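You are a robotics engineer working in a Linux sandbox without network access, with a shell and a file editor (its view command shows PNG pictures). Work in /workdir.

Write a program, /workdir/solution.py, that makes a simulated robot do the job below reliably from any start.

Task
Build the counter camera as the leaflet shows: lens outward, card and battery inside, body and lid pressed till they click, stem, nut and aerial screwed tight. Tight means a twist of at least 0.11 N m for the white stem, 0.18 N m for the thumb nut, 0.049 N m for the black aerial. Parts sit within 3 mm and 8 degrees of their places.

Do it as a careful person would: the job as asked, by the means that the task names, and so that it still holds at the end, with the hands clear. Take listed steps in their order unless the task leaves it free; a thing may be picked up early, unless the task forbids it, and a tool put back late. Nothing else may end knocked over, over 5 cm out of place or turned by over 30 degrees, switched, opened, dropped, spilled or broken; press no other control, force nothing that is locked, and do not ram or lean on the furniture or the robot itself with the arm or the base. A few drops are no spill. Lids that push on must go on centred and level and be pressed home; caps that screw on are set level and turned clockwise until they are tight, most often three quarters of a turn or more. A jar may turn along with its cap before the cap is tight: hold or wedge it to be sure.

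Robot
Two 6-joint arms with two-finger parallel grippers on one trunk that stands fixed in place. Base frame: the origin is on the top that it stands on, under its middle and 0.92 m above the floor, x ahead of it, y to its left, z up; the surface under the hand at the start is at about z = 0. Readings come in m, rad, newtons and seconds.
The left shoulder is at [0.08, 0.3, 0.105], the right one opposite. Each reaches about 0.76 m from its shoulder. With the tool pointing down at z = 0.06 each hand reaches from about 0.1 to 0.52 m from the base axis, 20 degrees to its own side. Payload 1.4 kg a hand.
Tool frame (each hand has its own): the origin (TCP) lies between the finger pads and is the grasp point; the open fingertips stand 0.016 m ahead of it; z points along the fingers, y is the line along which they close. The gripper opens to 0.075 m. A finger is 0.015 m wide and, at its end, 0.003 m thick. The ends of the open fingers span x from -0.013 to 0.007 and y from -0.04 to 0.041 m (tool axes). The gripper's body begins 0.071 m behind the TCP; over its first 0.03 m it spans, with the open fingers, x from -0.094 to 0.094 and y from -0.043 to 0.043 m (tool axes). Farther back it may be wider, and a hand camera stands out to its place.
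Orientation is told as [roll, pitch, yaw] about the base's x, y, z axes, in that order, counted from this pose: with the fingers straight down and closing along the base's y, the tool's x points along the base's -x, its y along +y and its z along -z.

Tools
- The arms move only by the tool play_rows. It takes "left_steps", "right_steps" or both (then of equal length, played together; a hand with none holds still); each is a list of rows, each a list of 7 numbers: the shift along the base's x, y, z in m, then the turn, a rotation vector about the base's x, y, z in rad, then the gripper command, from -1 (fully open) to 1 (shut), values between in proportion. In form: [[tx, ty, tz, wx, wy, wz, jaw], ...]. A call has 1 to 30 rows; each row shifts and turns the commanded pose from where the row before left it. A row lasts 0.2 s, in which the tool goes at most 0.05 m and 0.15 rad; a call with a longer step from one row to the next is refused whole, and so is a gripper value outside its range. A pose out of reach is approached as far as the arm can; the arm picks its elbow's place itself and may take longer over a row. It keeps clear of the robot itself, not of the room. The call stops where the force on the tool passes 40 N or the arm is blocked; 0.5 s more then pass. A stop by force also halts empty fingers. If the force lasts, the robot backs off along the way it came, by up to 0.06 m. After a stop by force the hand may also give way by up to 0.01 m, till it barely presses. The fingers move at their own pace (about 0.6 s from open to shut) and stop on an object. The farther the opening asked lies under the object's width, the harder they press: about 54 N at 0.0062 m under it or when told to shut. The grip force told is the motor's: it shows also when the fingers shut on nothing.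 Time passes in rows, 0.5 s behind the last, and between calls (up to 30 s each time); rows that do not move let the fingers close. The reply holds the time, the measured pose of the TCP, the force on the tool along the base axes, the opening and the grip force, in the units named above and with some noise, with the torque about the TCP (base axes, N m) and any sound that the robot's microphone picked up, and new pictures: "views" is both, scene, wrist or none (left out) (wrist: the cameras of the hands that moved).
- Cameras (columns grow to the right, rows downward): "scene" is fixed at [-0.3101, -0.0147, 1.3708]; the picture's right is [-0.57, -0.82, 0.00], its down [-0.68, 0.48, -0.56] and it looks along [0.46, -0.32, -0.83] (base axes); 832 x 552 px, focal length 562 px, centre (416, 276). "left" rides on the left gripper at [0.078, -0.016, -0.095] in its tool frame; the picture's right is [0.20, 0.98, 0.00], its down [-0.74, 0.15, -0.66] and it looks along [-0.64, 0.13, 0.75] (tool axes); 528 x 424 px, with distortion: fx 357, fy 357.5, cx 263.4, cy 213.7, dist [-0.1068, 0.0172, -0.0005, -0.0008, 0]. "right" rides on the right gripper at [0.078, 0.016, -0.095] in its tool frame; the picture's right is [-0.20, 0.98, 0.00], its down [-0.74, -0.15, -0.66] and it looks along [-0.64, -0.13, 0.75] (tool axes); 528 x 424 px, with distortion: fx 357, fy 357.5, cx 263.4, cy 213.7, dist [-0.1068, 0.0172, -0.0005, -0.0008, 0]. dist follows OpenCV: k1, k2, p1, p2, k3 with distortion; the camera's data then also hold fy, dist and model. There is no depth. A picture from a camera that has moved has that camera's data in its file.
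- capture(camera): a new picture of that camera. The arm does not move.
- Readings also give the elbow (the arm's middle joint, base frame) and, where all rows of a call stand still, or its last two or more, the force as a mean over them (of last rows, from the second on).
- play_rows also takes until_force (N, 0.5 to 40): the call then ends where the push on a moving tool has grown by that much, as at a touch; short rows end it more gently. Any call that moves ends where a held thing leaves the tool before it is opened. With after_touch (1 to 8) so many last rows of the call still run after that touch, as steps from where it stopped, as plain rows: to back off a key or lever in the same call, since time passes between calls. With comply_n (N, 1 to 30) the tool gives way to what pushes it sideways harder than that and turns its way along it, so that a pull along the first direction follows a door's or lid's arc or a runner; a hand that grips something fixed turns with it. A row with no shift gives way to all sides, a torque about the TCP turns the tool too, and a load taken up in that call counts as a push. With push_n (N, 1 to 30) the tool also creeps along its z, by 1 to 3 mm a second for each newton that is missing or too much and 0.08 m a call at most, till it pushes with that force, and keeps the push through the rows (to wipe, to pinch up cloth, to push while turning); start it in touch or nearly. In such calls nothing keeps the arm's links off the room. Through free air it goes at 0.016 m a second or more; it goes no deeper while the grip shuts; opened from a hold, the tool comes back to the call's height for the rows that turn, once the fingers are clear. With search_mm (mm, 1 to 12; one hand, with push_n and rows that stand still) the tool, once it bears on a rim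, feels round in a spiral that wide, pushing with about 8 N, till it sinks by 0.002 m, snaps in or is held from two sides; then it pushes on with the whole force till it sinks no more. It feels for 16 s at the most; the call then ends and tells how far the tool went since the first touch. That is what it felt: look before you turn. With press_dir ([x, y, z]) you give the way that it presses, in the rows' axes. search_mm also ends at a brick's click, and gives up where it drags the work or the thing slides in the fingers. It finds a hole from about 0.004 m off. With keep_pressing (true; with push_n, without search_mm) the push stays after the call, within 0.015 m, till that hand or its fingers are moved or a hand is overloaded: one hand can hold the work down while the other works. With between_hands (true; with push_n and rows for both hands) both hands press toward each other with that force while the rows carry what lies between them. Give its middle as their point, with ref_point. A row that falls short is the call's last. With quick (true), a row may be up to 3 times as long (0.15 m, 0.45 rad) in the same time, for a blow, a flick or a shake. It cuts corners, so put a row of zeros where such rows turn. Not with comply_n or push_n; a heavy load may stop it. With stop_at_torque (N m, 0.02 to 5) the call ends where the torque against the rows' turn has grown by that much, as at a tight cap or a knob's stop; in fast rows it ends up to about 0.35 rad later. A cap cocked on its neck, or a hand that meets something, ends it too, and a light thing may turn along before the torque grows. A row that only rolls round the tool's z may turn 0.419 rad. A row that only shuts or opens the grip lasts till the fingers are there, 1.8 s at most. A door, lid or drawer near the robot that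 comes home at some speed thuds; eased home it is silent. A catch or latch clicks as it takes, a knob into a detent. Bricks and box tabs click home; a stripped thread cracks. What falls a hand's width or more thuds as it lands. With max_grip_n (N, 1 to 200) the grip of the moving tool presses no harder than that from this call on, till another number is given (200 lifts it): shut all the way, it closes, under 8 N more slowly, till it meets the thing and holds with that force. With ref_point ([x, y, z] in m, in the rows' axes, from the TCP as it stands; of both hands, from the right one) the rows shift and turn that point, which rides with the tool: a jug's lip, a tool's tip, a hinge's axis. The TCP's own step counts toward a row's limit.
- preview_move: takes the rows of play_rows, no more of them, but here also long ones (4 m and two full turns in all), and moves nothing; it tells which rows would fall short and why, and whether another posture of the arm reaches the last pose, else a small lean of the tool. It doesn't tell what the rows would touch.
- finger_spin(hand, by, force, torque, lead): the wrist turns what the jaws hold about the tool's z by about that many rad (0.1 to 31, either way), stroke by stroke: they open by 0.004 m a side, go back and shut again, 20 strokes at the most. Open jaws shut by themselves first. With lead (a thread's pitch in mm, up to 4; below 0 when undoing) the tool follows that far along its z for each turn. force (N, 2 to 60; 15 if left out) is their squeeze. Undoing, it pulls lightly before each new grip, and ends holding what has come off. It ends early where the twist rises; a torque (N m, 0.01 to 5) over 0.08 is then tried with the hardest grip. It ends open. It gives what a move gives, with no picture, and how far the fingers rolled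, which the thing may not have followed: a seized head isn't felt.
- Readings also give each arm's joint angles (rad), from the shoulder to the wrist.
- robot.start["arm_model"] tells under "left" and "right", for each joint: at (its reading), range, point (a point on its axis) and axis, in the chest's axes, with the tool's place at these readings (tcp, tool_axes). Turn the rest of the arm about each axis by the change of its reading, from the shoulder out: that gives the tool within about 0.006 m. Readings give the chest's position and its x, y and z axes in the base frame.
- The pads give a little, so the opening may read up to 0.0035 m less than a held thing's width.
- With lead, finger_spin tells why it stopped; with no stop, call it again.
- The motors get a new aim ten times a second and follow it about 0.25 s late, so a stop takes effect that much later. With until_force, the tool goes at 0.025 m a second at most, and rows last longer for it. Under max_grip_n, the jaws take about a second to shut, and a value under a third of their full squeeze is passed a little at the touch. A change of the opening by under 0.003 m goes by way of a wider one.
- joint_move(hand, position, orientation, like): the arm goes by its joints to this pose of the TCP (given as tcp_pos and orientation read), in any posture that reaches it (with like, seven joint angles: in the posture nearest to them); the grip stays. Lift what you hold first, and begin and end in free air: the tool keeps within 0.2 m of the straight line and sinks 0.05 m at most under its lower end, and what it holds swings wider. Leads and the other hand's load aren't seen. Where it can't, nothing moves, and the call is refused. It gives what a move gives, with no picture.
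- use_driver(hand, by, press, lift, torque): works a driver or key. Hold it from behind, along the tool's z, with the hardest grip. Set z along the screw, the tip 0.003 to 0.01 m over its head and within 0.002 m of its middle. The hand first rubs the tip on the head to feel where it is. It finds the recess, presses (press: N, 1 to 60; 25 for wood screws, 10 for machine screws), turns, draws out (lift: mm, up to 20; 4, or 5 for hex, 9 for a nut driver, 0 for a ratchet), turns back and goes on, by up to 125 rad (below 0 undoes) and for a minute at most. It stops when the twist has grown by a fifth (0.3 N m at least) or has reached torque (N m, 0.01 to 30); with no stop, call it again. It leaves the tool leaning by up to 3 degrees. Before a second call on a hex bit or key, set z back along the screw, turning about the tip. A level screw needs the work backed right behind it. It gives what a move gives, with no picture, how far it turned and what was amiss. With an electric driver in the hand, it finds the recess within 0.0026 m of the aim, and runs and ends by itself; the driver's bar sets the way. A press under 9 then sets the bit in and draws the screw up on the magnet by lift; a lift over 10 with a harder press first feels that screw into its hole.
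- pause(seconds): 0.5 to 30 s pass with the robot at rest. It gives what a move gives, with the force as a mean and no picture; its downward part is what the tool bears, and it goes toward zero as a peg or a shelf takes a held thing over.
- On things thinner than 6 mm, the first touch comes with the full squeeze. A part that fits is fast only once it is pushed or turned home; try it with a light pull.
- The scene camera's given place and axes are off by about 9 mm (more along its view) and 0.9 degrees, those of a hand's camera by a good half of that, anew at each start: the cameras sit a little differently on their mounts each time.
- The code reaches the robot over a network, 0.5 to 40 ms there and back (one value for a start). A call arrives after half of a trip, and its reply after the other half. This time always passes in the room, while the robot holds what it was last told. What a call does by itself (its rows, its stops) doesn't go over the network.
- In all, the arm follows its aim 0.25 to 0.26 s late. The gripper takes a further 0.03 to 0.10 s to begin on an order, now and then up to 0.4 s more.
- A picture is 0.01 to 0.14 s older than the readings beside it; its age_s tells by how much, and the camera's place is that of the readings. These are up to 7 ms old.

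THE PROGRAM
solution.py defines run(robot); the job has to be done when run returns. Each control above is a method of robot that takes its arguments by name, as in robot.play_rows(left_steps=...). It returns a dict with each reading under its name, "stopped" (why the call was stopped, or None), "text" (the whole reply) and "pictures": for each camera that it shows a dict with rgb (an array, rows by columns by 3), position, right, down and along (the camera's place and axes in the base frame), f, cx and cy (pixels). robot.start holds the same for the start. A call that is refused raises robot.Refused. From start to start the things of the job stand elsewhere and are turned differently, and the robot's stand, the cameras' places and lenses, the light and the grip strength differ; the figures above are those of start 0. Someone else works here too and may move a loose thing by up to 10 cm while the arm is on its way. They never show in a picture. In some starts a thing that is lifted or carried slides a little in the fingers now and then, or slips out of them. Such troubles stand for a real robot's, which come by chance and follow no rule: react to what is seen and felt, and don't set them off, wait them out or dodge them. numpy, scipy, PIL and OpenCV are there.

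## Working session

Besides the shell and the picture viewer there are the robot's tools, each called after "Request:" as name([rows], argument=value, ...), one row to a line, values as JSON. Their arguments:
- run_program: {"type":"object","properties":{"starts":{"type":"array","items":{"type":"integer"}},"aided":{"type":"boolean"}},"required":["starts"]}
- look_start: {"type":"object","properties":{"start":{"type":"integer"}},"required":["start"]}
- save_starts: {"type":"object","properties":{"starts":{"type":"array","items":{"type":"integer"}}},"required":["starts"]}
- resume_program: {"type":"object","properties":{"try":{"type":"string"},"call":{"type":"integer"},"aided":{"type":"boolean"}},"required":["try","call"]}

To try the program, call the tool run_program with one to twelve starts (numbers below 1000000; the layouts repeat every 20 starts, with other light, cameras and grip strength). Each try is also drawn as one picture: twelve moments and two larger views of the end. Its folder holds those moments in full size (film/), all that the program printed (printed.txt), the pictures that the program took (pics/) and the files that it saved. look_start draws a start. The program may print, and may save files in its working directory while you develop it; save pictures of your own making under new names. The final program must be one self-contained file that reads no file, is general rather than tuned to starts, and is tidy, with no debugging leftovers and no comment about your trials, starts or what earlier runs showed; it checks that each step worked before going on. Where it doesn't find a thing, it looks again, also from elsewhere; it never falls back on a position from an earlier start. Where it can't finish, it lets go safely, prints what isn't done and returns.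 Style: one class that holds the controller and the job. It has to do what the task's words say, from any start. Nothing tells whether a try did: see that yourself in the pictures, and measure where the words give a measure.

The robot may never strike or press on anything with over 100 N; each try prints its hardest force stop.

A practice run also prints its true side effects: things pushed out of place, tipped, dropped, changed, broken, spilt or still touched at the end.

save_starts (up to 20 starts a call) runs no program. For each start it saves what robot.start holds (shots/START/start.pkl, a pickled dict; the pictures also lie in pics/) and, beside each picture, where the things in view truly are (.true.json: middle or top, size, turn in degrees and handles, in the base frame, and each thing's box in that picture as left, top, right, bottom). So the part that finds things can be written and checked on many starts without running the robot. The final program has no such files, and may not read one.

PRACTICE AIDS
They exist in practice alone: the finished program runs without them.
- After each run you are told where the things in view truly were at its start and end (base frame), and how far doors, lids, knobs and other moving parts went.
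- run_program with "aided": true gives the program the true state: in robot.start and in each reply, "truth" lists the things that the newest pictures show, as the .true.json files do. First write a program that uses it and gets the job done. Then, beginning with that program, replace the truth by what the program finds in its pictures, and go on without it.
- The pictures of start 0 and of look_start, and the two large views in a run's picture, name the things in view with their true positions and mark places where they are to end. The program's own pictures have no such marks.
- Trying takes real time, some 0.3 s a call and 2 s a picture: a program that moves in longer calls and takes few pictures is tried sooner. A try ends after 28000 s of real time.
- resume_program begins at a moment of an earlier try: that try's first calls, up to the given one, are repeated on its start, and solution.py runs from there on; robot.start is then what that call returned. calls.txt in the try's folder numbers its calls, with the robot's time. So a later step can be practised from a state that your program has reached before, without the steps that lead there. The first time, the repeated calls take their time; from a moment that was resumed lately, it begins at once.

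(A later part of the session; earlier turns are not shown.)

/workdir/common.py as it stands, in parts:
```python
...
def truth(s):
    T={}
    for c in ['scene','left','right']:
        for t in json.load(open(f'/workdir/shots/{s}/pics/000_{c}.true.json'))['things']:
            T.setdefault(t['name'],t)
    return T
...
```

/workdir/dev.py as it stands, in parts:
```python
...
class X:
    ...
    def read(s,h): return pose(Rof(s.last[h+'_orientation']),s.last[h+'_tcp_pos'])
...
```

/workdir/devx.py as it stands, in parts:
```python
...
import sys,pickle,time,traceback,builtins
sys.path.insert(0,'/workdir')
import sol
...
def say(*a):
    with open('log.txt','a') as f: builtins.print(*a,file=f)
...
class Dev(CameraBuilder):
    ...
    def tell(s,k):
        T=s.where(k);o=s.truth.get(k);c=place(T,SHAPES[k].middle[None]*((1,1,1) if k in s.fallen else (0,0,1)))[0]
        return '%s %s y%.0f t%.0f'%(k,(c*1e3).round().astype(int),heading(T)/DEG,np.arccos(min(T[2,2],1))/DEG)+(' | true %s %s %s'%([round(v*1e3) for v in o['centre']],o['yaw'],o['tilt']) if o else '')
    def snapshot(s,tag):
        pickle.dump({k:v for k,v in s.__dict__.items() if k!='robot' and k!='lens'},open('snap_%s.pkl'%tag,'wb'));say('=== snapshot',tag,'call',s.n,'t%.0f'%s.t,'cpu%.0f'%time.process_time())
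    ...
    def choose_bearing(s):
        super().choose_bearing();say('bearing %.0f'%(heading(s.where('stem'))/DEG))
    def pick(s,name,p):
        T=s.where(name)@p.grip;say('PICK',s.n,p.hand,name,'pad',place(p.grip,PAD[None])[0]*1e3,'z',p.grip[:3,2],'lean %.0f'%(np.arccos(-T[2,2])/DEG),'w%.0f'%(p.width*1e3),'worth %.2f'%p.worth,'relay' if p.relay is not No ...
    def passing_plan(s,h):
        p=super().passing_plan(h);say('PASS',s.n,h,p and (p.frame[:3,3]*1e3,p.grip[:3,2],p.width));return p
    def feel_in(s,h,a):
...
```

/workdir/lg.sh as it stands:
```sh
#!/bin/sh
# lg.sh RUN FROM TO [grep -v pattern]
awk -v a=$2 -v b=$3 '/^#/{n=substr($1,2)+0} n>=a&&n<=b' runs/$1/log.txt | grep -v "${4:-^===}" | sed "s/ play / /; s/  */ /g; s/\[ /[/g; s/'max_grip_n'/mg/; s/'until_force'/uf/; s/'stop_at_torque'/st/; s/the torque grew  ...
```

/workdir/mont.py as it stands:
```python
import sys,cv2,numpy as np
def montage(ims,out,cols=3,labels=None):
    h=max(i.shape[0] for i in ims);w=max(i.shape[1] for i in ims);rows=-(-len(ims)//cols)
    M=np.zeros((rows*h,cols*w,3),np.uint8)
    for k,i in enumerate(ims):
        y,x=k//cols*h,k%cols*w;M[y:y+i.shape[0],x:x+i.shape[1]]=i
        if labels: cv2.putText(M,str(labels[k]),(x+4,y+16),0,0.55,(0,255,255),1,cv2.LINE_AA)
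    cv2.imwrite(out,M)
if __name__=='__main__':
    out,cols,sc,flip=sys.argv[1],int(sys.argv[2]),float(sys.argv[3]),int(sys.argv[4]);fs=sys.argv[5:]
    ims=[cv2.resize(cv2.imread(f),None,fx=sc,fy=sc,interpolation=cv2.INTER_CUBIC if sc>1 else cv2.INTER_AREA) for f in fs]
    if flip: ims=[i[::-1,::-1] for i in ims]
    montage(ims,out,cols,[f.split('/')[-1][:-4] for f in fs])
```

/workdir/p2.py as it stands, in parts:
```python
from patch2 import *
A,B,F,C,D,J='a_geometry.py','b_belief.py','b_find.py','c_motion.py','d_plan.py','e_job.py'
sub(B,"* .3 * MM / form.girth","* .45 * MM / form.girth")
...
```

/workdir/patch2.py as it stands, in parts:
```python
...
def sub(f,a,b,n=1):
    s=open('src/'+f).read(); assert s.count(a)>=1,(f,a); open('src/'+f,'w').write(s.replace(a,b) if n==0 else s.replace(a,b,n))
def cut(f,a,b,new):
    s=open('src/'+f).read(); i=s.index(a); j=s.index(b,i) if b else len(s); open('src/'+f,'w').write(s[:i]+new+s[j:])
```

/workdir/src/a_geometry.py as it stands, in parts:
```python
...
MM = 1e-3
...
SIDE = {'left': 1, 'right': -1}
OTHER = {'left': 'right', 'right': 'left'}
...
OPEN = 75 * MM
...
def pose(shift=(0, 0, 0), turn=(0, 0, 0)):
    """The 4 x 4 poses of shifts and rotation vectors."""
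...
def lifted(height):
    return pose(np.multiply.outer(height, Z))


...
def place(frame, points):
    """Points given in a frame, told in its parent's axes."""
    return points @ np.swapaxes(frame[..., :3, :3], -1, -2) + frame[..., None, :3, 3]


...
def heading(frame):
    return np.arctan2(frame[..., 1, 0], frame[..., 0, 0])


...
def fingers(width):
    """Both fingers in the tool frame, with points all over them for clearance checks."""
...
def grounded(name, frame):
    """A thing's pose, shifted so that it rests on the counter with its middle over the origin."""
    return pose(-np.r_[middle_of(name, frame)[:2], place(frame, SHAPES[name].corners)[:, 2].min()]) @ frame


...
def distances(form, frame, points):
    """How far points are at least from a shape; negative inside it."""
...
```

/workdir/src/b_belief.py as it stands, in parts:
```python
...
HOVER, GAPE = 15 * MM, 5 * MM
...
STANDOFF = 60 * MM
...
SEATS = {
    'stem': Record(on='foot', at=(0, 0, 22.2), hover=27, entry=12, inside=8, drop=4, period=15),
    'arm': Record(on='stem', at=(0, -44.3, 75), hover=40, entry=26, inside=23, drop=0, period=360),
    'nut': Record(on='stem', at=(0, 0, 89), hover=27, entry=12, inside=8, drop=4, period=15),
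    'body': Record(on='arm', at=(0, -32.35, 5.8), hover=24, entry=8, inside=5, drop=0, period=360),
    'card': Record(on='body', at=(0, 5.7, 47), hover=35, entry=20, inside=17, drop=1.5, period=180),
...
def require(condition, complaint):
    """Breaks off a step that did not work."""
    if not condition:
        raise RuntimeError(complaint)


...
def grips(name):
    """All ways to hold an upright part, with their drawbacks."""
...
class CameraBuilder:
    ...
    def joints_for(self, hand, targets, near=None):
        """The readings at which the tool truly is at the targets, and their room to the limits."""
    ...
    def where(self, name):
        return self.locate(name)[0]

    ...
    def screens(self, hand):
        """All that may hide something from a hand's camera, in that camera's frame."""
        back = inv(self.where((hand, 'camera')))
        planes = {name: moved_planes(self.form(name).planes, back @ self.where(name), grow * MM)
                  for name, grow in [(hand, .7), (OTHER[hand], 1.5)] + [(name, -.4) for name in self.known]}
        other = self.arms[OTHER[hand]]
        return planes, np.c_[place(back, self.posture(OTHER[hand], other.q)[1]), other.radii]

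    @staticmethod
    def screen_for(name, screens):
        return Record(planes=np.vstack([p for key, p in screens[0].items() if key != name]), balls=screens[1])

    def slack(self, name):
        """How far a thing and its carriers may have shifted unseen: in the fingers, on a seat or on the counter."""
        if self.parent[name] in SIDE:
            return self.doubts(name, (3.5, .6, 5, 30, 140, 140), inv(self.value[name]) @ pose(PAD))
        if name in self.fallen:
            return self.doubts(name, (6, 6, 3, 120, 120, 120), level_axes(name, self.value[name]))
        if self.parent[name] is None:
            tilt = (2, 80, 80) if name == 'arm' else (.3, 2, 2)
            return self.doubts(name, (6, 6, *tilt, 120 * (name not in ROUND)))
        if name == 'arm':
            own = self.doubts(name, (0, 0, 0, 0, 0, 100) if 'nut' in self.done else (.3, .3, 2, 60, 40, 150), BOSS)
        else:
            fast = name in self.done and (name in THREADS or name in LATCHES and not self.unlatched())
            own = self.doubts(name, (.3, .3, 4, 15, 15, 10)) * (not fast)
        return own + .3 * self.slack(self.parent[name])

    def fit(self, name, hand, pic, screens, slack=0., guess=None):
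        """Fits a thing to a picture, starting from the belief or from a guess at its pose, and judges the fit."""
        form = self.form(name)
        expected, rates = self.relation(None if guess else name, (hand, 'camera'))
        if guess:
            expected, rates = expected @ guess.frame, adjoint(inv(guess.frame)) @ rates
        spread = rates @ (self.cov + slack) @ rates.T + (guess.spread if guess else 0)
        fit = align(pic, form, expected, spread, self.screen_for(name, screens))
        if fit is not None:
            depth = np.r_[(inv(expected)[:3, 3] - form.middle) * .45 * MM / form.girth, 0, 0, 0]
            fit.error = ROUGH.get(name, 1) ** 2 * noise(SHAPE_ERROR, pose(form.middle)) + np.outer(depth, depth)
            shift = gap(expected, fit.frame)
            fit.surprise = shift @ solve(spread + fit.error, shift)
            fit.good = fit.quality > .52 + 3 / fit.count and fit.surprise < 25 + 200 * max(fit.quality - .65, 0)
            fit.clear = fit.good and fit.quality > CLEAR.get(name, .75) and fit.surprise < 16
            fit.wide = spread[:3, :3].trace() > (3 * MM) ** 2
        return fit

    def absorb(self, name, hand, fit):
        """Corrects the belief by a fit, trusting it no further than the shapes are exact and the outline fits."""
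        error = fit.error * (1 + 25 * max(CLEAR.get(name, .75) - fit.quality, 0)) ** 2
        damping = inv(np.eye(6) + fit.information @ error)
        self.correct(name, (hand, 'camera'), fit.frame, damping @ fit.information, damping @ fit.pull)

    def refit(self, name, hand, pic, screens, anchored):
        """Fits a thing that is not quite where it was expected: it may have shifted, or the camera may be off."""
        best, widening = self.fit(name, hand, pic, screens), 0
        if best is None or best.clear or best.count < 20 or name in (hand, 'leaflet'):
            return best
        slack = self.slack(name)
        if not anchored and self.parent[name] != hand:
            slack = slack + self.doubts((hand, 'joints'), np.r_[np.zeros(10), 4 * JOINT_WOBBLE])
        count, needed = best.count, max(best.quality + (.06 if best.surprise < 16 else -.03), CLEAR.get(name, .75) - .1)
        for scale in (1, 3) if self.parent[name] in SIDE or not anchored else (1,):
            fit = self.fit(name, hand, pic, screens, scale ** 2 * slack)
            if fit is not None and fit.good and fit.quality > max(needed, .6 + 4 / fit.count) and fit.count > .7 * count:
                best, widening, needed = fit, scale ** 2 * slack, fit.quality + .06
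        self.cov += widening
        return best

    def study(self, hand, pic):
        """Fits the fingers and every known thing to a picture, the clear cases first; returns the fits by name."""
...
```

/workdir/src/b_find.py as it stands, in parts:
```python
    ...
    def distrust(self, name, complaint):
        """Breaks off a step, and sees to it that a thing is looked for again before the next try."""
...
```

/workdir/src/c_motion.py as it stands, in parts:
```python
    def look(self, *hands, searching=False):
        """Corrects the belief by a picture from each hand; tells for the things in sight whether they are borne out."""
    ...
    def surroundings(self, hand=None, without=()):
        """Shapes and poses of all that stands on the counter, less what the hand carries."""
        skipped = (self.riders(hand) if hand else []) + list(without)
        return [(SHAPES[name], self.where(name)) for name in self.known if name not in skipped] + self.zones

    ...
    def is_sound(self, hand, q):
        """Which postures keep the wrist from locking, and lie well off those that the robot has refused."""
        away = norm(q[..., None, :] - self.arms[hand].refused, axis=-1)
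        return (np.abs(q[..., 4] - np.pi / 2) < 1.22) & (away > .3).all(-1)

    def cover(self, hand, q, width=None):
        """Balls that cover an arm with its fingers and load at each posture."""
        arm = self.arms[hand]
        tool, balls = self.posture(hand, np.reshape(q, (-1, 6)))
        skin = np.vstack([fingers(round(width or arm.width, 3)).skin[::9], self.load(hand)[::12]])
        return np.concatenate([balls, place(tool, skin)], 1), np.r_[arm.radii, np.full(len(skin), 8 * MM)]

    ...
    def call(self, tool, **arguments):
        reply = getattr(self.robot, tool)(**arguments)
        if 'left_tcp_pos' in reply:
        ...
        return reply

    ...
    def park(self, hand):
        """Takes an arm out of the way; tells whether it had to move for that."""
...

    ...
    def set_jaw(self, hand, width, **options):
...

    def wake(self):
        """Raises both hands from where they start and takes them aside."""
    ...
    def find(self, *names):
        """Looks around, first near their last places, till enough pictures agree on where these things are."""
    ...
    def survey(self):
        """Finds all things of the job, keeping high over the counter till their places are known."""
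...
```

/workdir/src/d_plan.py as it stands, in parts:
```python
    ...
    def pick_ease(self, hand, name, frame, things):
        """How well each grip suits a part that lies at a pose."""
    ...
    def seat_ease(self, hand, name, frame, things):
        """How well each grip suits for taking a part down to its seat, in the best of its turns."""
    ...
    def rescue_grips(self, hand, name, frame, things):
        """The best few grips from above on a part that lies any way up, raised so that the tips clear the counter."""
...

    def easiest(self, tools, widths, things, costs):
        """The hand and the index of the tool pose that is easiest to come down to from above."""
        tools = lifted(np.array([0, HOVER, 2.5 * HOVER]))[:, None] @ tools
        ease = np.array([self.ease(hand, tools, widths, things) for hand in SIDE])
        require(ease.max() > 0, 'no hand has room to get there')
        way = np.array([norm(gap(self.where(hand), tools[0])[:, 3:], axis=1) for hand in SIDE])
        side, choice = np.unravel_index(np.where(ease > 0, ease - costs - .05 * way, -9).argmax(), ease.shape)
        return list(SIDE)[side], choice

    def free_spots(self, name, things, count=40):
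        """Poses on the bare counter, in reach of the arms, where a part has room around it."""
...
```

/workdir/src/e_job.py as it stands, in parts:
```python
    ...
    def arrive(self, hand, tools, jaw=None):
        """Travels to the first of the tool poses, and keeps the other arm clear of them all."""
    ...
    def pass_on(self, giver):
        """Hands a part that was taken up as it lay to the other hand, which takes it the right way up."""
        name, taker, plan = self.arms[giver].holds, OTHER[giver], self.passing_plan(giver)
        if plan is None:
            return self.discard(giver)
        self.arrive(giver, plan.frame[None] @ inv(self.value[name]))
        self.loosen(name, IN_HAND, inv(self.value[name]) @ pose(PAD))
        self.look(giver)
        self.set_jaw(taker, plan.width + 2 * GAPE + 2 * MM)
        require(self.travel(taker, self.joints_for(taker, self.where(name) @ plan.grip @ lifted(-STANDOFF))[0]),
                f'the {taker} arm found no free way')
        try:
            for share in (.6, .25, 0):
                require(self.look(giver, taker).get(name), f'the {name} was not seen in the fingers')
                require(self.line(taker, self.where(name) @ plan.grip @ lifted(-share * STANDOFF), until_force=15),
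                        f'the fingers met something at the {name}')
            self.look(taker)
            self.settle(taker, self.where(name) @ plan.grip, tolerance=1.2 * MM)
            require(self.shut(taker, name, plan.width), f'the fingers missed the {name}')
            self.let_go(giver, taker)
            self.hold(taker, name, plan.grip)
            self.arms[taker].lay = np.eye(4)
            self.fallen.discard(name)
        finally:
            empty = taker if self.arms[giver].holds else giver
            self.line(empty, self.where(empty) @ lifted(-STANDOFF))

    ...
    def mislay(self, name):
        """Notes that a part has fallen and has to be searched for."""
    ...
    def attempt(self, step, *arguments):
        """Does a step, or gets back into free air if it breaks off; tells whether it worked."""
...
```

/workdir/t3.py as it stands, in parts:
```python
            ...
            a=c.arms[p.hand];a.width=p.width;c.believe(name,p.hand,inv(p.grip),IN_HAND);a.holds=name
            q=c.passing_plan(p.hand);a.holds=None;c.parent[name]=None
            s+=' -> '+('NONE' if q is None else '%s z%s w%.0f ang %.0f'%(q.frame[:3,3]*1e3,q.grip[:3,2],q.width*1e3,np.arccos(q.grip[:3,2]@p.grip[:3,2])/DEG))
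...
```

```bash
cd /workdir; export OMP_NUM_THREADS=1; cat > p1.py <<'EOF'
from patch2 import *
A,B,F,C,D,E='a_geometry.py','b_belief.py','b_find.py','c_motion.py','d_plan.py','e_job.py'
cut(D,"    @staticmethod\n    def takeovers","    def easiest(",'''    @staticmethod
    def takeovers(name, held, seated):
        """The worth of each grip that suits the seat, for a hand that takes a part out of the other's fingers."""
        ways, worth = grips(name), np.full(len(seated), -9.)
        for k in np.flatnonzero((seated > 0) & (ways.tools[:, :3, 2] @ held.grip[:3, 2] < .3)):
            path = ways.tools[k] @ lifted(-np.linspace(0, STANDOFF, 4))
            points = place(path, fingers(round(ways.widths[k] + 2 * GAPE, 3)).skin)
            free = min(distances(fingers(round(held.width + gape, 3)), held.grip, points).min() for gape in (0, 2 * GAPE))
            if free > 2 * MM:
                worth[k] = min(seated[k], free / (8 * MM)) - ways.costs[k]
        return worth

    def passing_plan(self, name, held, count=5000):
        """A pose in the air and a grip with which the other hand takes over a part that is held so; None if there is none."""
        giver, taker, ways, things = held.hand, OTHER[held.hand], grips(name), self.surroundings(without=[name])
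        worth = self.takeovers(name, held, self.seat_ease(taker, name, self.seat(name), things))
        if worth.max() < -5:
            return None
        choices = self.random.choice(len(worth), count, p=np.exp(2 * worth) / np.exp(2 * worth).sum())
        spots = self.random.choice(self.free_spots(name, things, 200)[:, :3, 3], count)
        spots[:, 2] = self.random.uniform(.15, .3, count)
        frames = pose(spots, Rotation.from_quat(self.random.normal(size=(count, 4))).as_rotvec())
        worth = worth[choices] - 2 * spots[:, 2]
        for hand, back in itertools.product((giver, taker), (0, STANDOFF)):
            tools = frames @ (held.grip if hand == giver else ways.tools[choices]) @ lifted(-back)
            ease = self.ease(hand, tools[None], OPEN, things)
            frames, choices, worth = (values[(ease > .4) & (worth > -5)] for values in (frames, choices, worth + ease / 2))
            if not len(frames):
                return None
        for k in np.argsort(-worth):
            (mine, radii), (theirs, sizes) = (self.cover(hand, self.joints_for(hand, frames[k] @ grip)[0])
                                              for hand, grip in ((giver, held.grip), (taker, ways.tools[choices[k]])))
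            gaps, balls = cdist(mine[0], theirs[0]) - radii[:, None] - sizes, len(self.arms[giver].radii)
            if min(gaps[:balls].min(), gaps[:, :balls].min()) > 12 * MM:
                return Record(frame=frames[k], grip=ways.tools[choices[k]], width=ways.widths[choices[k]], worth=worth[k])
        return None

    def rescue_plan(self, name):
        """The hand and grip to take up a fallen part so that the other takes it over, or else to bring it nearer."""
        things, frame = self.surroundings(without=[name]), self.where(name)
        plans = [plan for hand in SIDE for plan in self.rescue_grips(hand, name, frame, things)]
        if not plans:
            self.distrust(name, f'no hand gets at the fallen {name}')
        plans.sort(key=lambda plan: -plan.worth)
        passings = ((plan, self.passing_plan(name, plan)) for plan in plans)
        found = list(itertools.islice((pair for pair in passings if pair[1]), 4))
        if found:
            return max(found, key=lambda pair: pair[0].worth + pair[1].worth)[0]
        spots = self.free_spots(name, things) @ grounded(name, frame)
        tools = (lifted(HOVER) @ spots @ plans[0].grip)[None]
        plans[0].relay = spots[np.min([self.ease(hand, tools, OPEN, things) for hand in SIDE], axis=0).argmax()]
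        return plans[0]

''')
sub(E,"""        name, taker, plan = self.arms[giver].holds, OTHER[giver], self.passing_plan(giver)
""","""        name, taker = self.arms[giver].holds, OTHER[giver]
        plan = self.passing_plan(name, Record(hand=giver, grip=inv(self.value[name]), width=self.arms[giver].width), 15000)
""")
EOF
python3 p1.py; sh mk.sh
python3 - <<'EOF'
s=open('/workdir/devx.py').read()
s=s.replace("""def passing_plan(s,h):
        p=super().passing_plan(h);say('PASS',s.n,h,""","""def passing_plan(s,n,h,*a):
        p=super().passing_plan(n,h,*a);say('PASS',s.n,h.hand,""")
open('/workdir/devx.py','w').write(s)
s=open('/workdir/t3.py').read()
s=s.replace("q=c.passing_plan(p.hand)","q=c.passing_plan(name,p,15000)")
open('/workdir/t3.py','w').write(s)
EOF
python3 t3.py nut card  > /tmp/a.txt 2>&1 & python3 t3.py lid arm battery > /tmp/b.txt 2>&1; wait; cat /tmp/a.txt /tmp/b.txt | sed 's/  */ /g' | awk '{print $1,$2,$NF,($0~/RELAY/?"RELAY":""),($0~/NONE/?"NONE":"")}' | tr '\n' ';'
cat > drop2.py <<'EOF'
import sys; sys.path.insert(0,'/workdir')
from devx import *
class Drop(Dev):
    def toss(s,name):
        s.find(name);things=s.surroundings(without=[name]);g=grips(name)
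        e=np.array([s.pick_ease(h,name,s.where(name),things) for h in SIDE]);w=np.where(e>0,e-g.costs-g.spare,-9);i,k=np.unravel_index(w.argmax(),w.shape);h=list(SIDE)[i]
        require(w.max()>-8,'no grip');s.pick(name,Record(hand=h,grip=g.tools[k],width=g.widths[k],worth=0,relay=None));arm=s.arms[h]
        rnd=np.random.default_rng(s.n);spots=s.free_spots(name,s.surroundings(h));spots[:,2,3]=rnd.uniform(.08,.16)
        tools=spots@pose(turn=rnd.normal(size=(len(spots),3))*.4)@inv(s.value[name]);q,m=s.joints_for(h,tools);k=(np.where((m>.15)&s.is_sound(h,q),-norm(q-arm.q,axis=1),-99)).argmax()
        s.arrive(h,tools[k][None]);s.set_jaw(h,OPEN);arm.holds=None
        s.mislay(name);s.call('pause',seconds=2);s.park(h);s.call('capture',camera='scene');o=s.truth[name]
        say('DROP',s.n,name,'to',np.array(o['centre'])*1e3,'tilt',o['tilt']);s.snapshot('drop'+name)
    def seat(s,name):
        on=SEATS[name].on;return (pose(s.where('foot')[:3,3],s.bear_*Z) if on=='foot' else s.seat(on))@pose(np.multiply(SEATS[name].at,MM))
    def test(s,name):
        for _ in range(3):
            if s.attempt(s.fetch,name):
                h=s.parent[name];s.look(h);say('GOT',s.n,s.tell(name));s.attempt(s.discard,h);s.call('capture',camera='scene');say('PUT',s.n,s.tell(name));return
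        say('FAILED',name)
        for h,a in s.arms.items():
            if a.holds:s.attempt(s.discard,h)
@guard
def run(robot):
    s=Drop(robot);s.wake();s.survey();s.bear_=heading(s.where('stem'));s.choose_bearing();s.bear_=heading(s.where('stem'))
    for name in ORDER:
        if s.attempt(s.toss,name):s.test(name)
ORDER=['card','battery','lid','nut','aerial','stem']
EOF
cp drop2.py solution.py
```

```text
49 nut 26s  ;49 nut 12s  ;50 nut 14s  ;50 nut 14s  ;51 nut 9s  ;51 nut 10s  ;54 nut 12s  ;54 nut 14s  ;65 nut 15s  ;65 nut 12s  ;49 card 10s  ;49 card 10s  ;50 card 10s  ;50 card 9s  ;51 card 7s  ;51 card 10s  ;54 card 8s  ;54 card 9s  ;65 card 12s  ;65 card 12s  ;49 lid 17s  ;49 lid 8s  ;49 lid 10s  ;50 lid 10s  ;50 lid 10s  ;50 lid 12s  ;51 lid 12s  ;51 lid 10s  ;51 lid 9s  ;54 lid 6s  ;54 lid 8s  ;54 lid 11s  ;65 lid 8s  ;65 lid 11s  ;65 lid 11s  ;49 arm 9s  ;50 arm 3s RELAY ;51 arm 8s  ;54 arm 13s  ;65 arm 12s  ;49 battery 13s  ;49 battery 11s  ;49 battery 11s  ;50 battery 12s  ;50 battery 14s  ;50 battery 9s  ;51 battery 14s  ;51 battery 12s  ;51 battery 18s  ;54 battery 13s  ;54 battery 11s  ;54 battery 11s  ;65 battery 16s  ;65 battery 13s  ;65 battery 16s  ;
```

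Request:
run_program(starts=[49,65], aided=true)

```text
start 49: the program ran to its end; ended at 879 s after 449 calls; force stops 0; side effects: none; picture: runs/030_start49/film.png
truly, at the start (base frame, m): round black foot middle [0.153, -0.034, 0.017], turned 30.0 degrees; grey arm middle [0.26, 0.227, 0.023], turned 126.0 degrees; red memory card middle [0.191, -0.193, 0.024], turned -95.0 degrees; orange battery middle [0.275, -0.11, 0.029], turned 70.0 degrees; white stem middle [0.394, 0.26, 0.059], turned -74.0 degrees; thumb nut middle [0.368, 0.163, 0.016], turned 77.0 degrees; white camera body middle [0.391, -0.212, 0.036], turned 68.0 degrees; grey lid middle [0.409, -0.075, 0.012], turned -13.0 degrees; black aerial middle [0.411, 0.202, 0.052], turned -74.0 degrees; green tray middle [0.477, -0.387, 0.008], turned -90.0 degrees; blue parts board middle [0.321, 0.207, 0.01], turned -74.0 degrees; blue parts block middle [0.216, -0.195, 0.01], turned -95.0 degrees; small green bag middle [0.248, -0.47, 0.049], its own corners [[0.144, -0.388, 0.049], [0.134, -0.538, 0.049], [0.334, -0.551, 0.048], [0.344, -0.401, 0.048]], 100% lying open; small red bag middle [0.246, -0.467, 0.045], its own corners [[0.137, -0.392, 0.044], [0.136, -0.542, 0.045], [0.336, -0.542, 0.044], [0.337, -0.392, 0.044]], 100% lying open; small red bag middle [0.247, -0.469, 0.041], its own corners [[0.137, -0.394, 0.041], [0.138, -0.544, 0.041], [0.338, -0.544, 0.04], [0.337, -0.394, 0.04]], 100% lying open; small blue bag middle [0.244, -0.468, 0.037], its own corners [[0.135, -0.394, 0.037], [0.135, -0.544, 0.036], [0.335, -0.543, 0.036], [0.335, -0.393, 0.036]], 100% lying open
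truly, at the end (base frame, m): round black foot middle [0.153, -0.034, 0.017], turned 30.0 degrees; grey arm middle [0.261, 0.228, 0.023], turned 127.0 degrees; white stem middle [0.169, 0.102, 0.051], turned -99.0 degrees; thumb nut middle [0.283, 0.046, 0.008], turned 97.0 degrees; white camera body middle [0.391, -0.212, 0.036], turned 68.0 degrees; blue parts board middle [0.322, 0.208, 0.01], turned -73.0 degrees; spares drawer middle [-0.008, 0.09, -0.092], slid to 0.0 (shut 0.0, open 0.25); blue parts block middle [0.216, -0.195, 0.01], turned -95.0 degrees; camera leaflet middle [0.574, -0.078, 0.133], turned -90.0 degrees
truly, parts that move: spares drawer slides from 0 (shut) to 250 (open) mm: 0 at the start, 0 to 0 on the way, 0 at the end; stationery drawer slides from 0 (shut) to 250 (open) mm: 0 at the start, 0 to 0 on the way, 0 at the end

start 65: the program ran to its end; ended at 959 s after 469 calls; force stops 0; side effects: none; picture: runs/030_start65/film.png
truly, at the start (base frame, m): round black foot middle [0.293, 0.109, 0.017], turned -75.0 degrees; grey arm middle [0.137, 0.134, 0.007], turned -127.0 degrees; red memory card middle [0.231, -0.092, 0.024], turned -78.0 degrees; orange battery middle [0.103, -0.032, 0.029], turned 31.0 degrees; white stem middle [0.38, 0.323, 0.059], turned -97.0 degrees; thumb nut middle [0.326, 0.454, 0.008], turned -86.0 degrees; white camera body middle [0.4, -0.084, 0.036], turned -97.0 degrees; grey lid middle [0.232, -0.209, 0.012], turned 153.0 degrees; black aerial middle [0.373, 0.263, 0.052], turned -97.0 degrees; green tray middle [0.477, -0.287, 0.008], turned -90.0 degrees; blue parts board middle [0.292, 0.303, 0.01], turned -97.0 degrees; small green bag middle [0.248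, -0.37, 0.049], its own corners [[0.144, -0.288, 0.049], [0.134, -0.438, 0.049], [0.334, -0.451, 0.048], [0.344, -0.301, 0.048]], 100% lying open; small red bag middle [0.246, -0.367, 0.045], its own corners [[0.137, -0.292, 0.044], [0.136, -0.442, 0.045], [0.336, -0.442, 0.044], [0.337, -0.292, 0.044]], 100% lying open; small red bag middle [0.244, -0.381, 0.051], its own corners [[0.14, -0.298, 0.051], [0.129, -0.447, 0.051], [0.329, -0.462, 0.05], [0.339, -0.312, 0.051]], 100% lying open; small blue bag middle [0.244, -0.368, 0.037], its own corners [[0.135, -0.294, 0.037], [0.135, -0.444, 0.036], [0.335, -0.443, 0.036], [0.335, -0.293, 0.036]], 100% lying open; small green bag middle [0.246, -0.38, 0.043], its own corners [[0.13, -0.315, 0.043], [0.143, -0.464, 0.042], [0.342, -0.448, 0.042], [0.33, -0.298, 0.042]], 100% lying open
truly, at the end (base frame, m): round black foot middle [0.293, 0.109, 0.017], turned -75.0 degrees; grey arm middle [0.137, 0.134, 0.007], turned -127.0 degrees; red memory card middle [0.351, -0.17, 0.016], turned 141.0 degrees; orange battery middle [0.196, -0.005, 0.029], turned -100.0 degrees; white stem middle [0.269, -0.16, 0.051], turned -26.0 degrees; thumb nut middle [0.369, -0.012, 0.008], turned -113.0 degrees; white camera body middle [0.397, -0.145, 0.036], turned -92.0 degrees; grey lid middle [0.286, 0.0, 0.012], turned -33.0 degrees; black aerial middle [0.387, 0.091, 0.007], turned -173.0 degrees; blue parts block middle [0.256, -0.087, 0.01], turned -78.0 degrees; blue parts board middle [0.292, 0.303, 0.01], turned -97.0 degrees; small red bag middle [0.246, -0.367, 0.045], its own corners [[0.137, -0.292, 0.044], [0.136, -0.442, 0.045], [0.336, -0.442, 0.044], [0.337, -0.292, 0.044]], 100% lying open; small green bag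 middle [0.248, -0.37, 0.049], its own corners [[0.144, -0.288, 0.049], [0.134, -0.438, 0.049], [0.334, -0.451, 0.048], [0.344, -0.301, 0.048]], 100% lying open; small red bag middle [0.243, -0.365, 0.033], its own corners [[0.128, -0.299, 0.032], [0.139, -0.448, 0.032], [0.339, -0.433, 0.032], [0.327, -0.284, 0.032]], 100% lying open; small blue bag middle [0.244, -0.368, 0.037], its own corners [[0.135, -0.294, 0.037], [0.135, -0.444, 0.036], [0.335, -0.443, 0.036], [0.335, -0.293, 0.036]], 100% lying open; small red bag middle [0.244, -0.381, 0.051], its own corners [[0.14, -0.298, 0.051], [0.129, -0.447, 0.051], [0.329, -0.462, 0.05], [0.339, -0.312, 0.051]], 100% lying open
truly, parts that move: spares drawer slides from 0 (shut) to 250 (open) mm: 0 at the start, 0 to 0 on the way, 0 at the end; stationery drawer slides from 0 (shut) to 250 (open) mm: 0 at the start, 0 to 0 on the way, 0 at the end
```

```bash
cd /workdir; for r in 49 65; do echo == $r; sed -n '/^bearing/,$p' runs/030_start$r/log.txt | grep "^DROP\|^ADOPT\|^PICK\|^GOT\|^PUT\|^FAIL\|^PRINT\|^Trace\|Error\|^SLID" | sed 's/  */ /g' | cut -c1-170; done
```

```text
== 49
PICK 60 right card pad [ 0. 0. 28.] z [ 0. 0. -1.] lean 1 w2 worth 0.00 
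DROP 74 card to [232. 110. 7.] tilt 107
ADOPT 76 card [222 110 2] y-175 t77 | true [232, 110, 7] -176.0 107 merit 0.78
ADOPT 78 card [223 111 5] y3 t110 | true [232, 110, 7] -176.0 107 merit 0.82
ADOPT 84 arm [253 228 23] y126 t8 | true [260, 227, 23] 126.0 8 merit 0.79
PICK 84 right card pad [-0. 0.1 10.9] z [-0. -1. 0.] lean 21 w24 worth -0.57 card [224 111 7] y3 t111 | true [232, 110, 7] -176.0 107
PRINT Setback: the fingers missed the card
ADOPT 104 card [226 98 3] y-1 t91 | true [235, 99, 1] 179.0 90 merit 0.85
PICK 110 right card pad [-0. 5.2 6.9] z [-0. -1. 0.] lean 1 w24 worth 0.05 card [226 99 1] y-1 t91 | true [235, 99, 1] 179.0 90
SLID 138 card [-16.8 -1.7 -6.4 -53.5 425.6 -16.4]
GOT 138 card [ 416 -109 193] y-154 t72 | true [414, -104, 192] 1.0 54
SLID 140 card [ 1.9 0.4 -2.8 41. -267.5 -5. ]
PUT 144 card [358 81 16] y128 t0 | true [352, 95, 16] -50.0 0
PICK 144 right battery pad [ 0. 0. 52.] z [ 0. 0. -1.] lean 0 w18 worth 0.00 
DROP 159 battery to [334. -18. 9.] tilt 90
ADOPT 162 lid [440 -96 11] y155 t0 | true [441, -84, 12] -25.0 0 merit 0.77
ADOPT 162 battery [332 -27 11] y60 t89 | true [334, -18, 9] 61.0 90 merit 0.87
PICK 168 right battery pad [-0. 0. 10.] z [-0. -1. -0.] lean 1 w34 worth 0.21 battery [332 -28 9] y60 t89 | true [334, -18, 9] 61.0 90
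GOT 198 battery [311 27 173] y171 t13 | true [312, 36, 173] 172.0 12
PUT 206 battery [282 -87 28] y101 t0 | true [285, -79, 29] 103.0 0
PICK 206 right lid pad [ 0. 0. 13.] z [-0.3 0. -0.9] lean 20 w50 worth 0.00 
DROP 222 lid to [265. 46. 28.] tilt 90
ADOPT 239 lid [266 35 31] y90 t89 | true [265, 46, 28] -138.0 90 merit 0.84
PICK 245 left lid pad [-15. -0. 16.] z [ 1. -0. 0.] lean 1 w50 worth 0.22 lid [265 37 28] y110 t90 | true [265, 46, 28] -138.0 90
GOT 276 lid [415 48 164] y-86 t41 | true [415, 59, 164] -85.0 42
PUT 282 lid [381 -27 12] y-87 t0 | true [382, -16, 12] -87.0 0
PICK 282 left nut pad [ 0. 0. 10.] z [ 0.3 0.2 -0.9] lean 20 w29 worth 0.00 
ADOPT 286 board [323 198 6] y-75 t0 | true [322, 208, 10] -73.0 0 merit 0.66
DROP 298 nut to [261. 33. 8.] tilt 0
PICK 307 right nut pad [ 0. 0. 10.] z [ 0.2 0. -1. ] lean 10 w29 worth 0.86 nut [261 26 7] y-0 t0 | true [261, 33, 8] 93.0 0
GOT 318 nut [261 24 42] y-1 t1 | true [261, 32, 43] 93.0 1
PUT 325 nut [283 39 8] y3 t0 | true [283, 46, 8] 97.0 0
PICK 325 left aerial pad [ 0. 0. 36.] z [-0.3 -0.1 -0.9] lean 20 w13 worth 0.00 
DROP 341 aerial to [257. 331. 7.] tilt 90
ADOPT 343 aerial [260 323 9] y173 t91 | true [257, 331, 7] -5.0 90 merit 0.90
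PICK 349 left aerial pad [-0. 0.1 14. ] z [-0. -1. 0.] lean 0 w13 worth 0.09 aerial [261 324 6] y174 t90 | true [257, 331, 7] -5.0 90
SLID 368 aerial [ -3.1 -1.5 0.3 -93.3 195.3 -0.9]
SLID 370 aerial [ 3.1 -0.3 -1.9 -13.6 -175.9 -16.9]
SLID 371 aerial [ 0.3 1.4 2.1 100.7 -8.7 -8.5]
GOT 381 aerial [371 297 202] y41 t53 | true [368, 305, 201] 165.0 53
PUT 388 aerial [ 363 -123 44] y-61 t0 | true [366, -111, 44] 36.0 0
PICK 388 left stem pad [ 0. 0. 60.] z [-0.3 0.1 -0.9] lean 20 w22 worth 0.00 
DROP 403 stem to [380. 172. 19.] tilt 90
ADOPT 405 stem [383 161 18] y-158 t85 | true [380, 172, 19] -160.0 90 merit 0.74
PICK 411 left stem pad [-0. -0. 30.] z [-0. -1. 0.] lean 4 w22 worth 0.05 stem [383 161 19] y-159 t87 | true [380, 172, 19] -160.0 90
GOT 442 stem [ 389 -185 257] y84 t78 | true [394, -176, 256] 142.0 79
PUT 449 stem [170 95 50] y-162 t0 | true [169, 102, 51] -99.0 0
== 65
PICK 54 right card pad [ 0. 0. 28.] z [ 0. 0. -1.] lean 0 w2 worth 0.00 
DROP 69 card to [406. 77. 1.] tilt 90
ADOPT 71 card [396 78 2] y-56 t91 | true [406, 77, 1] 124.0 90 merit 0.83
PICK 77 left card pad [0. 5.2 6.9] z [-0. -1. 0.] lean 1 w24 worth 0.03 card [397 78 1] y-55 t91 | true [406, 77, 1] 124.0 90
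GOT 110 card [373 62 158] y-8 t62 | true [380, 61, 158] 171.0 62
PUT 116 card [ 344 -170 16] y-39 t0 | true [351, -170, 16] 141.0 0
PICK 116 right battery pad [ 0. 0. 52.] z [-0. -0.8 -0.6] lean 50 w34 worth 0.00 
DROP 130 battery to [320. 90. 45.] tilt 180
ADOPT 133 battery [314 95 36] y65 t178 | true [320, 90, 45] -115.0 180 merit 0.85
PICK 139 left battery pad [ 0. 0. 22.] z [ 0. -0. 1.] lean 0 w18 worth 0.28 battery [312 91 44] y64 t180 | true [320, 90, 45] -115.0 180
SLID 161 battery [ 2.6 -0.2 17.4 -10.6 -21.2 53.7]
SLID 168 battery [ -1.7 -0.4 5.1 -2.7 -88.7 -24.9]
GOT 168 battery [ 411 -188 149] y36 t111 | true [418, -191, 148] -145.0 110
PUT 174 battery [189 -5 28] y80 t0 | true [196, -5, 29] -100.0 0
PICK 174 right lid pad [ 0. 0. 13.] z [ 0. 0. -1.] lean 0 w50 worth 0.00 
DROP 189 lid to [462. -33. 26.] tilt 136
ADOPT 208 lid [457 -30 28] y114 t122 | true [462, -33, 26] -66.0 136 merit 0.66
ADOPT 214 body [ 389 -140 36] y-92 t0 | true [397, -141, 36] -92.0 0 merit 0.82
PICK 214 left lid pad [ 0. -12. 16.] z [-0. -0.5 0.9] lean 14 w56 worth -0.29 lid [454 -32 26] y114 t136 | true [462, -33, 26] -66.0 136
SLID 232 lid [ 1. -4.1 1.6 99.1 -99.8 138.1]
GOT 251 lid [438 8 177] y-135 t105 | true [447, 5, 177] 44.0 104
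PRINT Setback: the right arm found no free way
PUT 255 lid [421 22 82] y-55 t8 | true [428, 22, 80] 125.0 8
PICK 255 left nut pad [ 0. 0. 10.] z [ 0. 0. -1.] lean 0 w29 worth 0.00 
DROP 271 nut to [464. 133. 8.] tilt 0
ADOPT 273 nut [459 129 5] y-62 t2 | true [464, 133, 8] -32.0 0 merit 0.78
PICK 279 left nut pad [ 0. 0. 10.] z [ 0.2 0.2 -0.9] lean 20 w29 worth 0.49 nut [457 135 8] y-50 t2 | true [464, 133, 8] -32.0 0
GOT 295 nut [450 134 39] y-53 t2 | true [459, 132, 38] -30.0 1
PUT 301 nut [361 -7 8] y-140 t0 | true [368, -9, 8] -117.0 0
PICK 301 left aerial pad [ 0. 0. 36.] z [ 0. -0.2 -1. ] lean 10 w13 worth 0.00 
DROP 316 aerial to [351. 59. 7.] tilt 90
ADOPT 322 aerial [343 60 6] y-15 t85 | true [351, 59, 7] 168.0 90 merit 0.72
PRINT Setback: no hand gets at the fallen aerial
PRINT Setback: no hand gets at the fallen aerial
ADOPT 336 aerial [321 46 44] y130 t19 | true [351, 59, 7] 168.0 90 merit 0.77
ADOPT 338 aerial [326 55 44] y174 t10 | true [351, 59, 7] 168.0 90 merit 0.82
ADOPT 344 aerial [327 56 42] y120 t11 | true [351, 59, 7] 168.0 90 merit 0.85
ADOPT 346 aerial [345 61 9] y174 t75 | true [351, 59, 7] 168.0 90 merit 0.75
PICK 352 left aerial pad [-0. -0. 14.] z [-0. -1. -0.3] lean 6 w13 worth 0.13 aerial [344 62 21] y171 t69 | true [351, 59, 7] 168.0 90
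SLID 373 aerial [ -1.3 -2.9 0.2 -160.9 80.3 17.4]
SLID 376 lid [ 3.1 0. -1.7 -3.6 -65.8 -15. ]
SLID 379 aerial [ -2.8 -23.6 10.6 -493.5 59.2 -40.9]
PRINT Setback: the fingers missed the aerial
FAILED aerial
SLID 394 aerial [ -1.8 1.6 1.3 77.3 -23.7 -80.1]
PICK 404 left stem pad [ 0. 0. 60.] z [ 0. 0.2 -1. ] lean 10 w22 worth 0.00 
DROP 422 stem to [354. 179. 11.] tilt 90
ADOPT 424 stem [344 182 12] y-124 t90 | true [354, 179, 11] -125.0 90 merit 0.80
ADOPT 424 aerial [370 151 43] y0 t13 | true [387, 91, 7] -173.0 90 merit 0.69
PICK 430 left stem pad [ 0. 0. 30.] z [-0. -1. -0.3] lean 15 w22 worth 0.03 stem [345 181 11] y-125 t90 | true [354, 179, 11] -125.0 90
GOT 463 stem [284 170 176] y-23 t63 | true [293, 169, 176] 86.0 63
PUT 469 stem [ 263 -159 50] y-93 t0 | true [269, -160, 51] -26.0 0
```

```bash
cd /workdir; W=190 ./lg.sh 030_start49 110 141; W=190 ./lg.sh 030_start65 246 256;  python3 mont.py v/m.png 4 0.45 0 runs/030_start49/ov_{114,121,124,125,127,128,130,131,133,138}.jpg runs/030_start65/ov_{160,161}.jpg 2>&1 | tail -1; ls runs/030_start49/ov_1[123]*
```

```text
#110 look r righ:109/84/0 boar:184/60/0 foot:12/100/0 arm:159/83/1 card:45/91/0 nut:43/93/2 aeri:46/91/0
PASS 110 left (array([284.2, -37.7, 156.7]), array([0 , 0.3, -0.9]), np.float64(0.024))
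PASS 110 right (array([401.5, -113.2, 212.2]), array([-0.5, 0 , -0.9]), np.float64(0.002))
PASS 110 left (array([424.8, 11.6, 196 ]), array([0 , 0.3, -0.9]), np.float64(0.024))
PASS 110 right (array([320.5, 50.8, 241.3]), array([-0.5, 0 , -0.9]), np.float64(0.002))
PICK 110 right card pad [-0 5.2 6.9] z [-0 -1 0] lean 1 w24 worth 0.05 card [226 99 1] y-1 | true [235, 99, 1] 179.0 90
#111 r n6 [227.7 107.8 25.1] F[-2 -7 -2] M0.04 w74.9 g0 
#112 r n1 [227.5 108 23.7] F[3 6 2] M-0.02 w44.8 g0 
#113 look r righ:109/86/0 boar:127/63/1 arm:101/63/0 card:42/89/1 nut:51/87/2 aeri:33/100/0
#114 r n1 [226.9 107.3 23.4] F[1 2 -0] M0.00 w39.6 g0 
#115 r n2 [226.4 107.1 5.7] F[1 3 1] M0.00 w39.6 g0 {uf: 15} 
#116 look r righ:107/87/0 boar:109/62/0 arm:81/32/0! card:42/95/1 nut:51/84/1 aeri:19/100/0
#117 r n3 [224.3 107.5 4.4] F[1 2 4] M0.03 w39.6 g0 
#118 r n1 [224.9 107.3 4.9] F[1 4 4] M0.00 w23.0 g18 {mg: 20} 
#119 r n5 [225.1 105.9 36.1] F[0 1 -0] M-0.04 w23.0 g17 
PASS 119 right (array([410.1, -115 , 186.3]), array([-0.5, 0 , -0.9]), np.float64(0.002))
#120 r n27 [405.2 -112.5 190.4] F[0 -0 -0] M0.01 w23.0 g17 
#121 look r body:33/96/0 card:32/92/0 leaf:32/100/1
#122 l n1 [326.4 369.6 239.2] F[-1 0 0] M-0.04 w14.5 g0 
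#123 l n16 [350.7 -59.9 215.1] F[-1 0 1] M0.01 w14.5 g0 
#124 look r body:33/94/0 card:32/92/0 leaf:32/100/1
#125 look l leaf:69/100/1w card:24/84/1w
#126 l n3 [365.9 -74.5 204.5] F[-1 1 0] M0.02 w14.5 g0 {uf: 15} 
#127 look r body:33/93/0 card:32/92/0 leaf:25/100/0
#128 look l leaf:55/100/1w card:24/85/1
#129 l n3 [383.8 -85.3 199.7] F[-2 1 -2] M-0.02 w14.5 g0 {uf: 15} 
#130 look r body:30/93/0 card:29/92/0
#131 look l leaf:34/100/0w card:24/84/1
#132 l n2 [395.8 -94.1 196.9] F[-2 2 0] M0.02 w14.5 g0 {uf: 15} 
#133 look l card:24/89/0
#134 l n1 [398.8 -95.4 198.4] F[-0 1 -1] M0.05 w14.5 g0 
#135 l n1 [399.5 -96.3 199.9] F[-1 -1 0] M0.03 w0.8 g58 {mg: 20} 
#136 r n1 [405.5 -112.8 190 ] F[1 0 -0] M-0.03 w30.3 g0 
#137 r n6 [380.2 -157.5 218.3] F[1 1 -1] M-0.06 w30.3 g0 
SLID 138 card [-16.8 -1.7 -6.4 -53.5 425.6 -16.4]
#138 look l leaf:61/100/0w card:25/80/1w
GOT 138 card [416 -109 193] y-154 | true [414, -104, 192] 1.0 54
#139 l n16 [357.7 80.4 72.7] F[-0 2 1] M0.03 w0.8 g58 
SLID 140 card [1.9 0.4 -2.8 41 -267.5 -5 ]
#140 look l body:152/90/2 leaf:64/98/0 card:27/94/7w nut:31/77/0
#141 l n4 [351.8 86.6 36 ] F[2 -0 -1] M0.01 w0.8 g58 {uf: 10} 
MOVED 142 card [0.357, 0.089, 0.024] -50.0 [0.352, 0.095, 0.016] -50.0 0
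#246 r n1 [440.5 7 175.5] F[-3 -2 -1] M0.01 w61.9 g0 
#247 r n1 [440.2 6.7 175.7] F[1 0 -0] M0.00 w61.9 g0 
#248 r n1 [440.3 6.4 175.5] F[0 0 -0] M0.05 w49.5 g41 {mg: 40} 
#249 l n1 [434.1 10.4 176.7] F[0 0 0] M-0.01 w64.8 g0 
#250 l n6 [392.3 51.5 174.3] F[2 -1 -2] M0.04 w64.8 g0 
#251 look r lid:42/97/0 leaf:28/100/1 foot:32/75/0
GOT 251 lid [438 8 177] y-135 | true [447, 5, 177] 44.0 104
#252 r n27 [391.3 7.8 55.3] F[0 1 0] M0.05 w49.5 g40 right hand out of reach, approached as far as the arm can: row 26 (row 26: joint 4 at its end (1 is at the shoulder); short by 0.008 m an
PRINT Setback: the right arm found no free way
#253 r n3 [416.2 20.6 78.5] F[-3 -1 -1] M-0.03 w49.5 g40 
#254 r n2 [419.7 22.9 84.3] F[-6 -2 -2] M0.02 w49.5 g40 
PUT 255 lid [421 22 82] y-55 | true [428, 22, 80] 125.0 8
PICK 255 left nut pad [0 0 10] z [0 0 -1] lean 0 w29 worth 0.00 
#256 l n26 [319.2 454 38.6] F[-1 -0 0] M-0.02 w64.8 g0 

runs/030_start49/ov_110.jpg
runs/030_start49/ov_113.jpg
runs/030_start49/ov_116.jpg
runs/030_start49/ov_121.jpg
runs/030_start49/ov_124.jpg
runs/030_start49/ov_125.jpg
runs/030_start49/ov_127.jpg
runs/030_start49/ov_128.jpg
runs/030_start49/ov_130.jpg
runs/030_start49/ov_131.jpg
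runs/030_start49/ov_133.jpg
runs/030_start49/ov_138.jpg
```

```bash
cd /workdir; python3 mont.py v/m.png 4 0.4 0 runs/030_start49/ov_{116,121,125,127,128,133,138,140}.jpg; grep "^#252" runs/030_start65/log.txt; W=150 ./lg.sh 030_start65 152 169 "^PASS"
```

```text
#252 t524 play r n27 [391.3   7.8  55.3] F[0. 1. 0.] M0.05 w49.5 g40  right hand out of reach, approached as far as the arm can: row 26 (row 26: joint 4 at its end (1 is at the shoulder); short by 0.008 m and 0.07 rad)
#152 r n1 [325.6 -367.2 238.9] F[1 -0 -0] M0.00 w30.5 g0 
#153 r n16 [388.3 -230.5 189.1] F[-0 0 0] M0.01 w30.5 g0 
#154 look l batt:43/43/3!
#155 look r righ:96/85/1 body:177/87/5 batt:29/75/1w bloc:73/99/4 lid:45/84/0 card:46/85/2
#156 r n3 [398.7 -218.7 173.5] F[-1 1 0] M0.01 w30.5 g0 {uf: 15} 
#157 look l batt:46/45/16!
#158 look r righ:96/81/0 body:162/83/3 batt:36/71/11 leaf:29/94/0 bloc:73/81/6 lid:41/83/0 card:46/79/1
#159 r n3 [407.5 -200.8 158 ] F[-0 1 1] M-0.05 w30.5 g0 {uf: 15} 
#160 look l batt:43/43/7!
SLID 161 battery [2.6 -0.2 17.4 -10.6 -21.2 53.7]
#161 look r righ:96/78/0 body:162/80/1 batt:50/75/1w leaf:36/94/1 bloc:67/92/1 lid:35/62/1 card:46/82/1
#162 r n2 [414.9 -202.8 140.6] F[4 -2 0] M0.10 w30.5 g0 {uf: 15} 
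#163 look r righ:93/80/0 body:176/82/1 batt:50/75/5 leaf:34/89/1 bloc:22/89/0 card:46/84/0w
#164 r n1 [413.6 -203.9 136.5] F[3 -2 0] M0.08 w30.5 g0 
#165 r n1 [413.7 -204.4 136.4] F[-0 -1 0] M0.12 w17.8 g27 {mg: 30} 
#166 l n1 [411.5 -167.6 161.9] F[-0 1 -1] M0.01 w24.5 g0 
#167 l n7 [412.4 -114 183.1] F[2 -1 -0] M0.03 w24.5 g0 
SLID 168 battery [-1.7 -0.4 5.1 -2.7 -88.7 -24.9]
#168 look r body:196/81/2 batt:52/82/4w leaf:29/93/0 bloc:18/87/0 card:46/85/0
GOT 168 battery [411 -188 149] y36 | true [418, -191, 148] -145.0 110
#169 r n27 [189.2 0.5 77.3] F[0 0 -0] M0.01 w17.7 g26 
```

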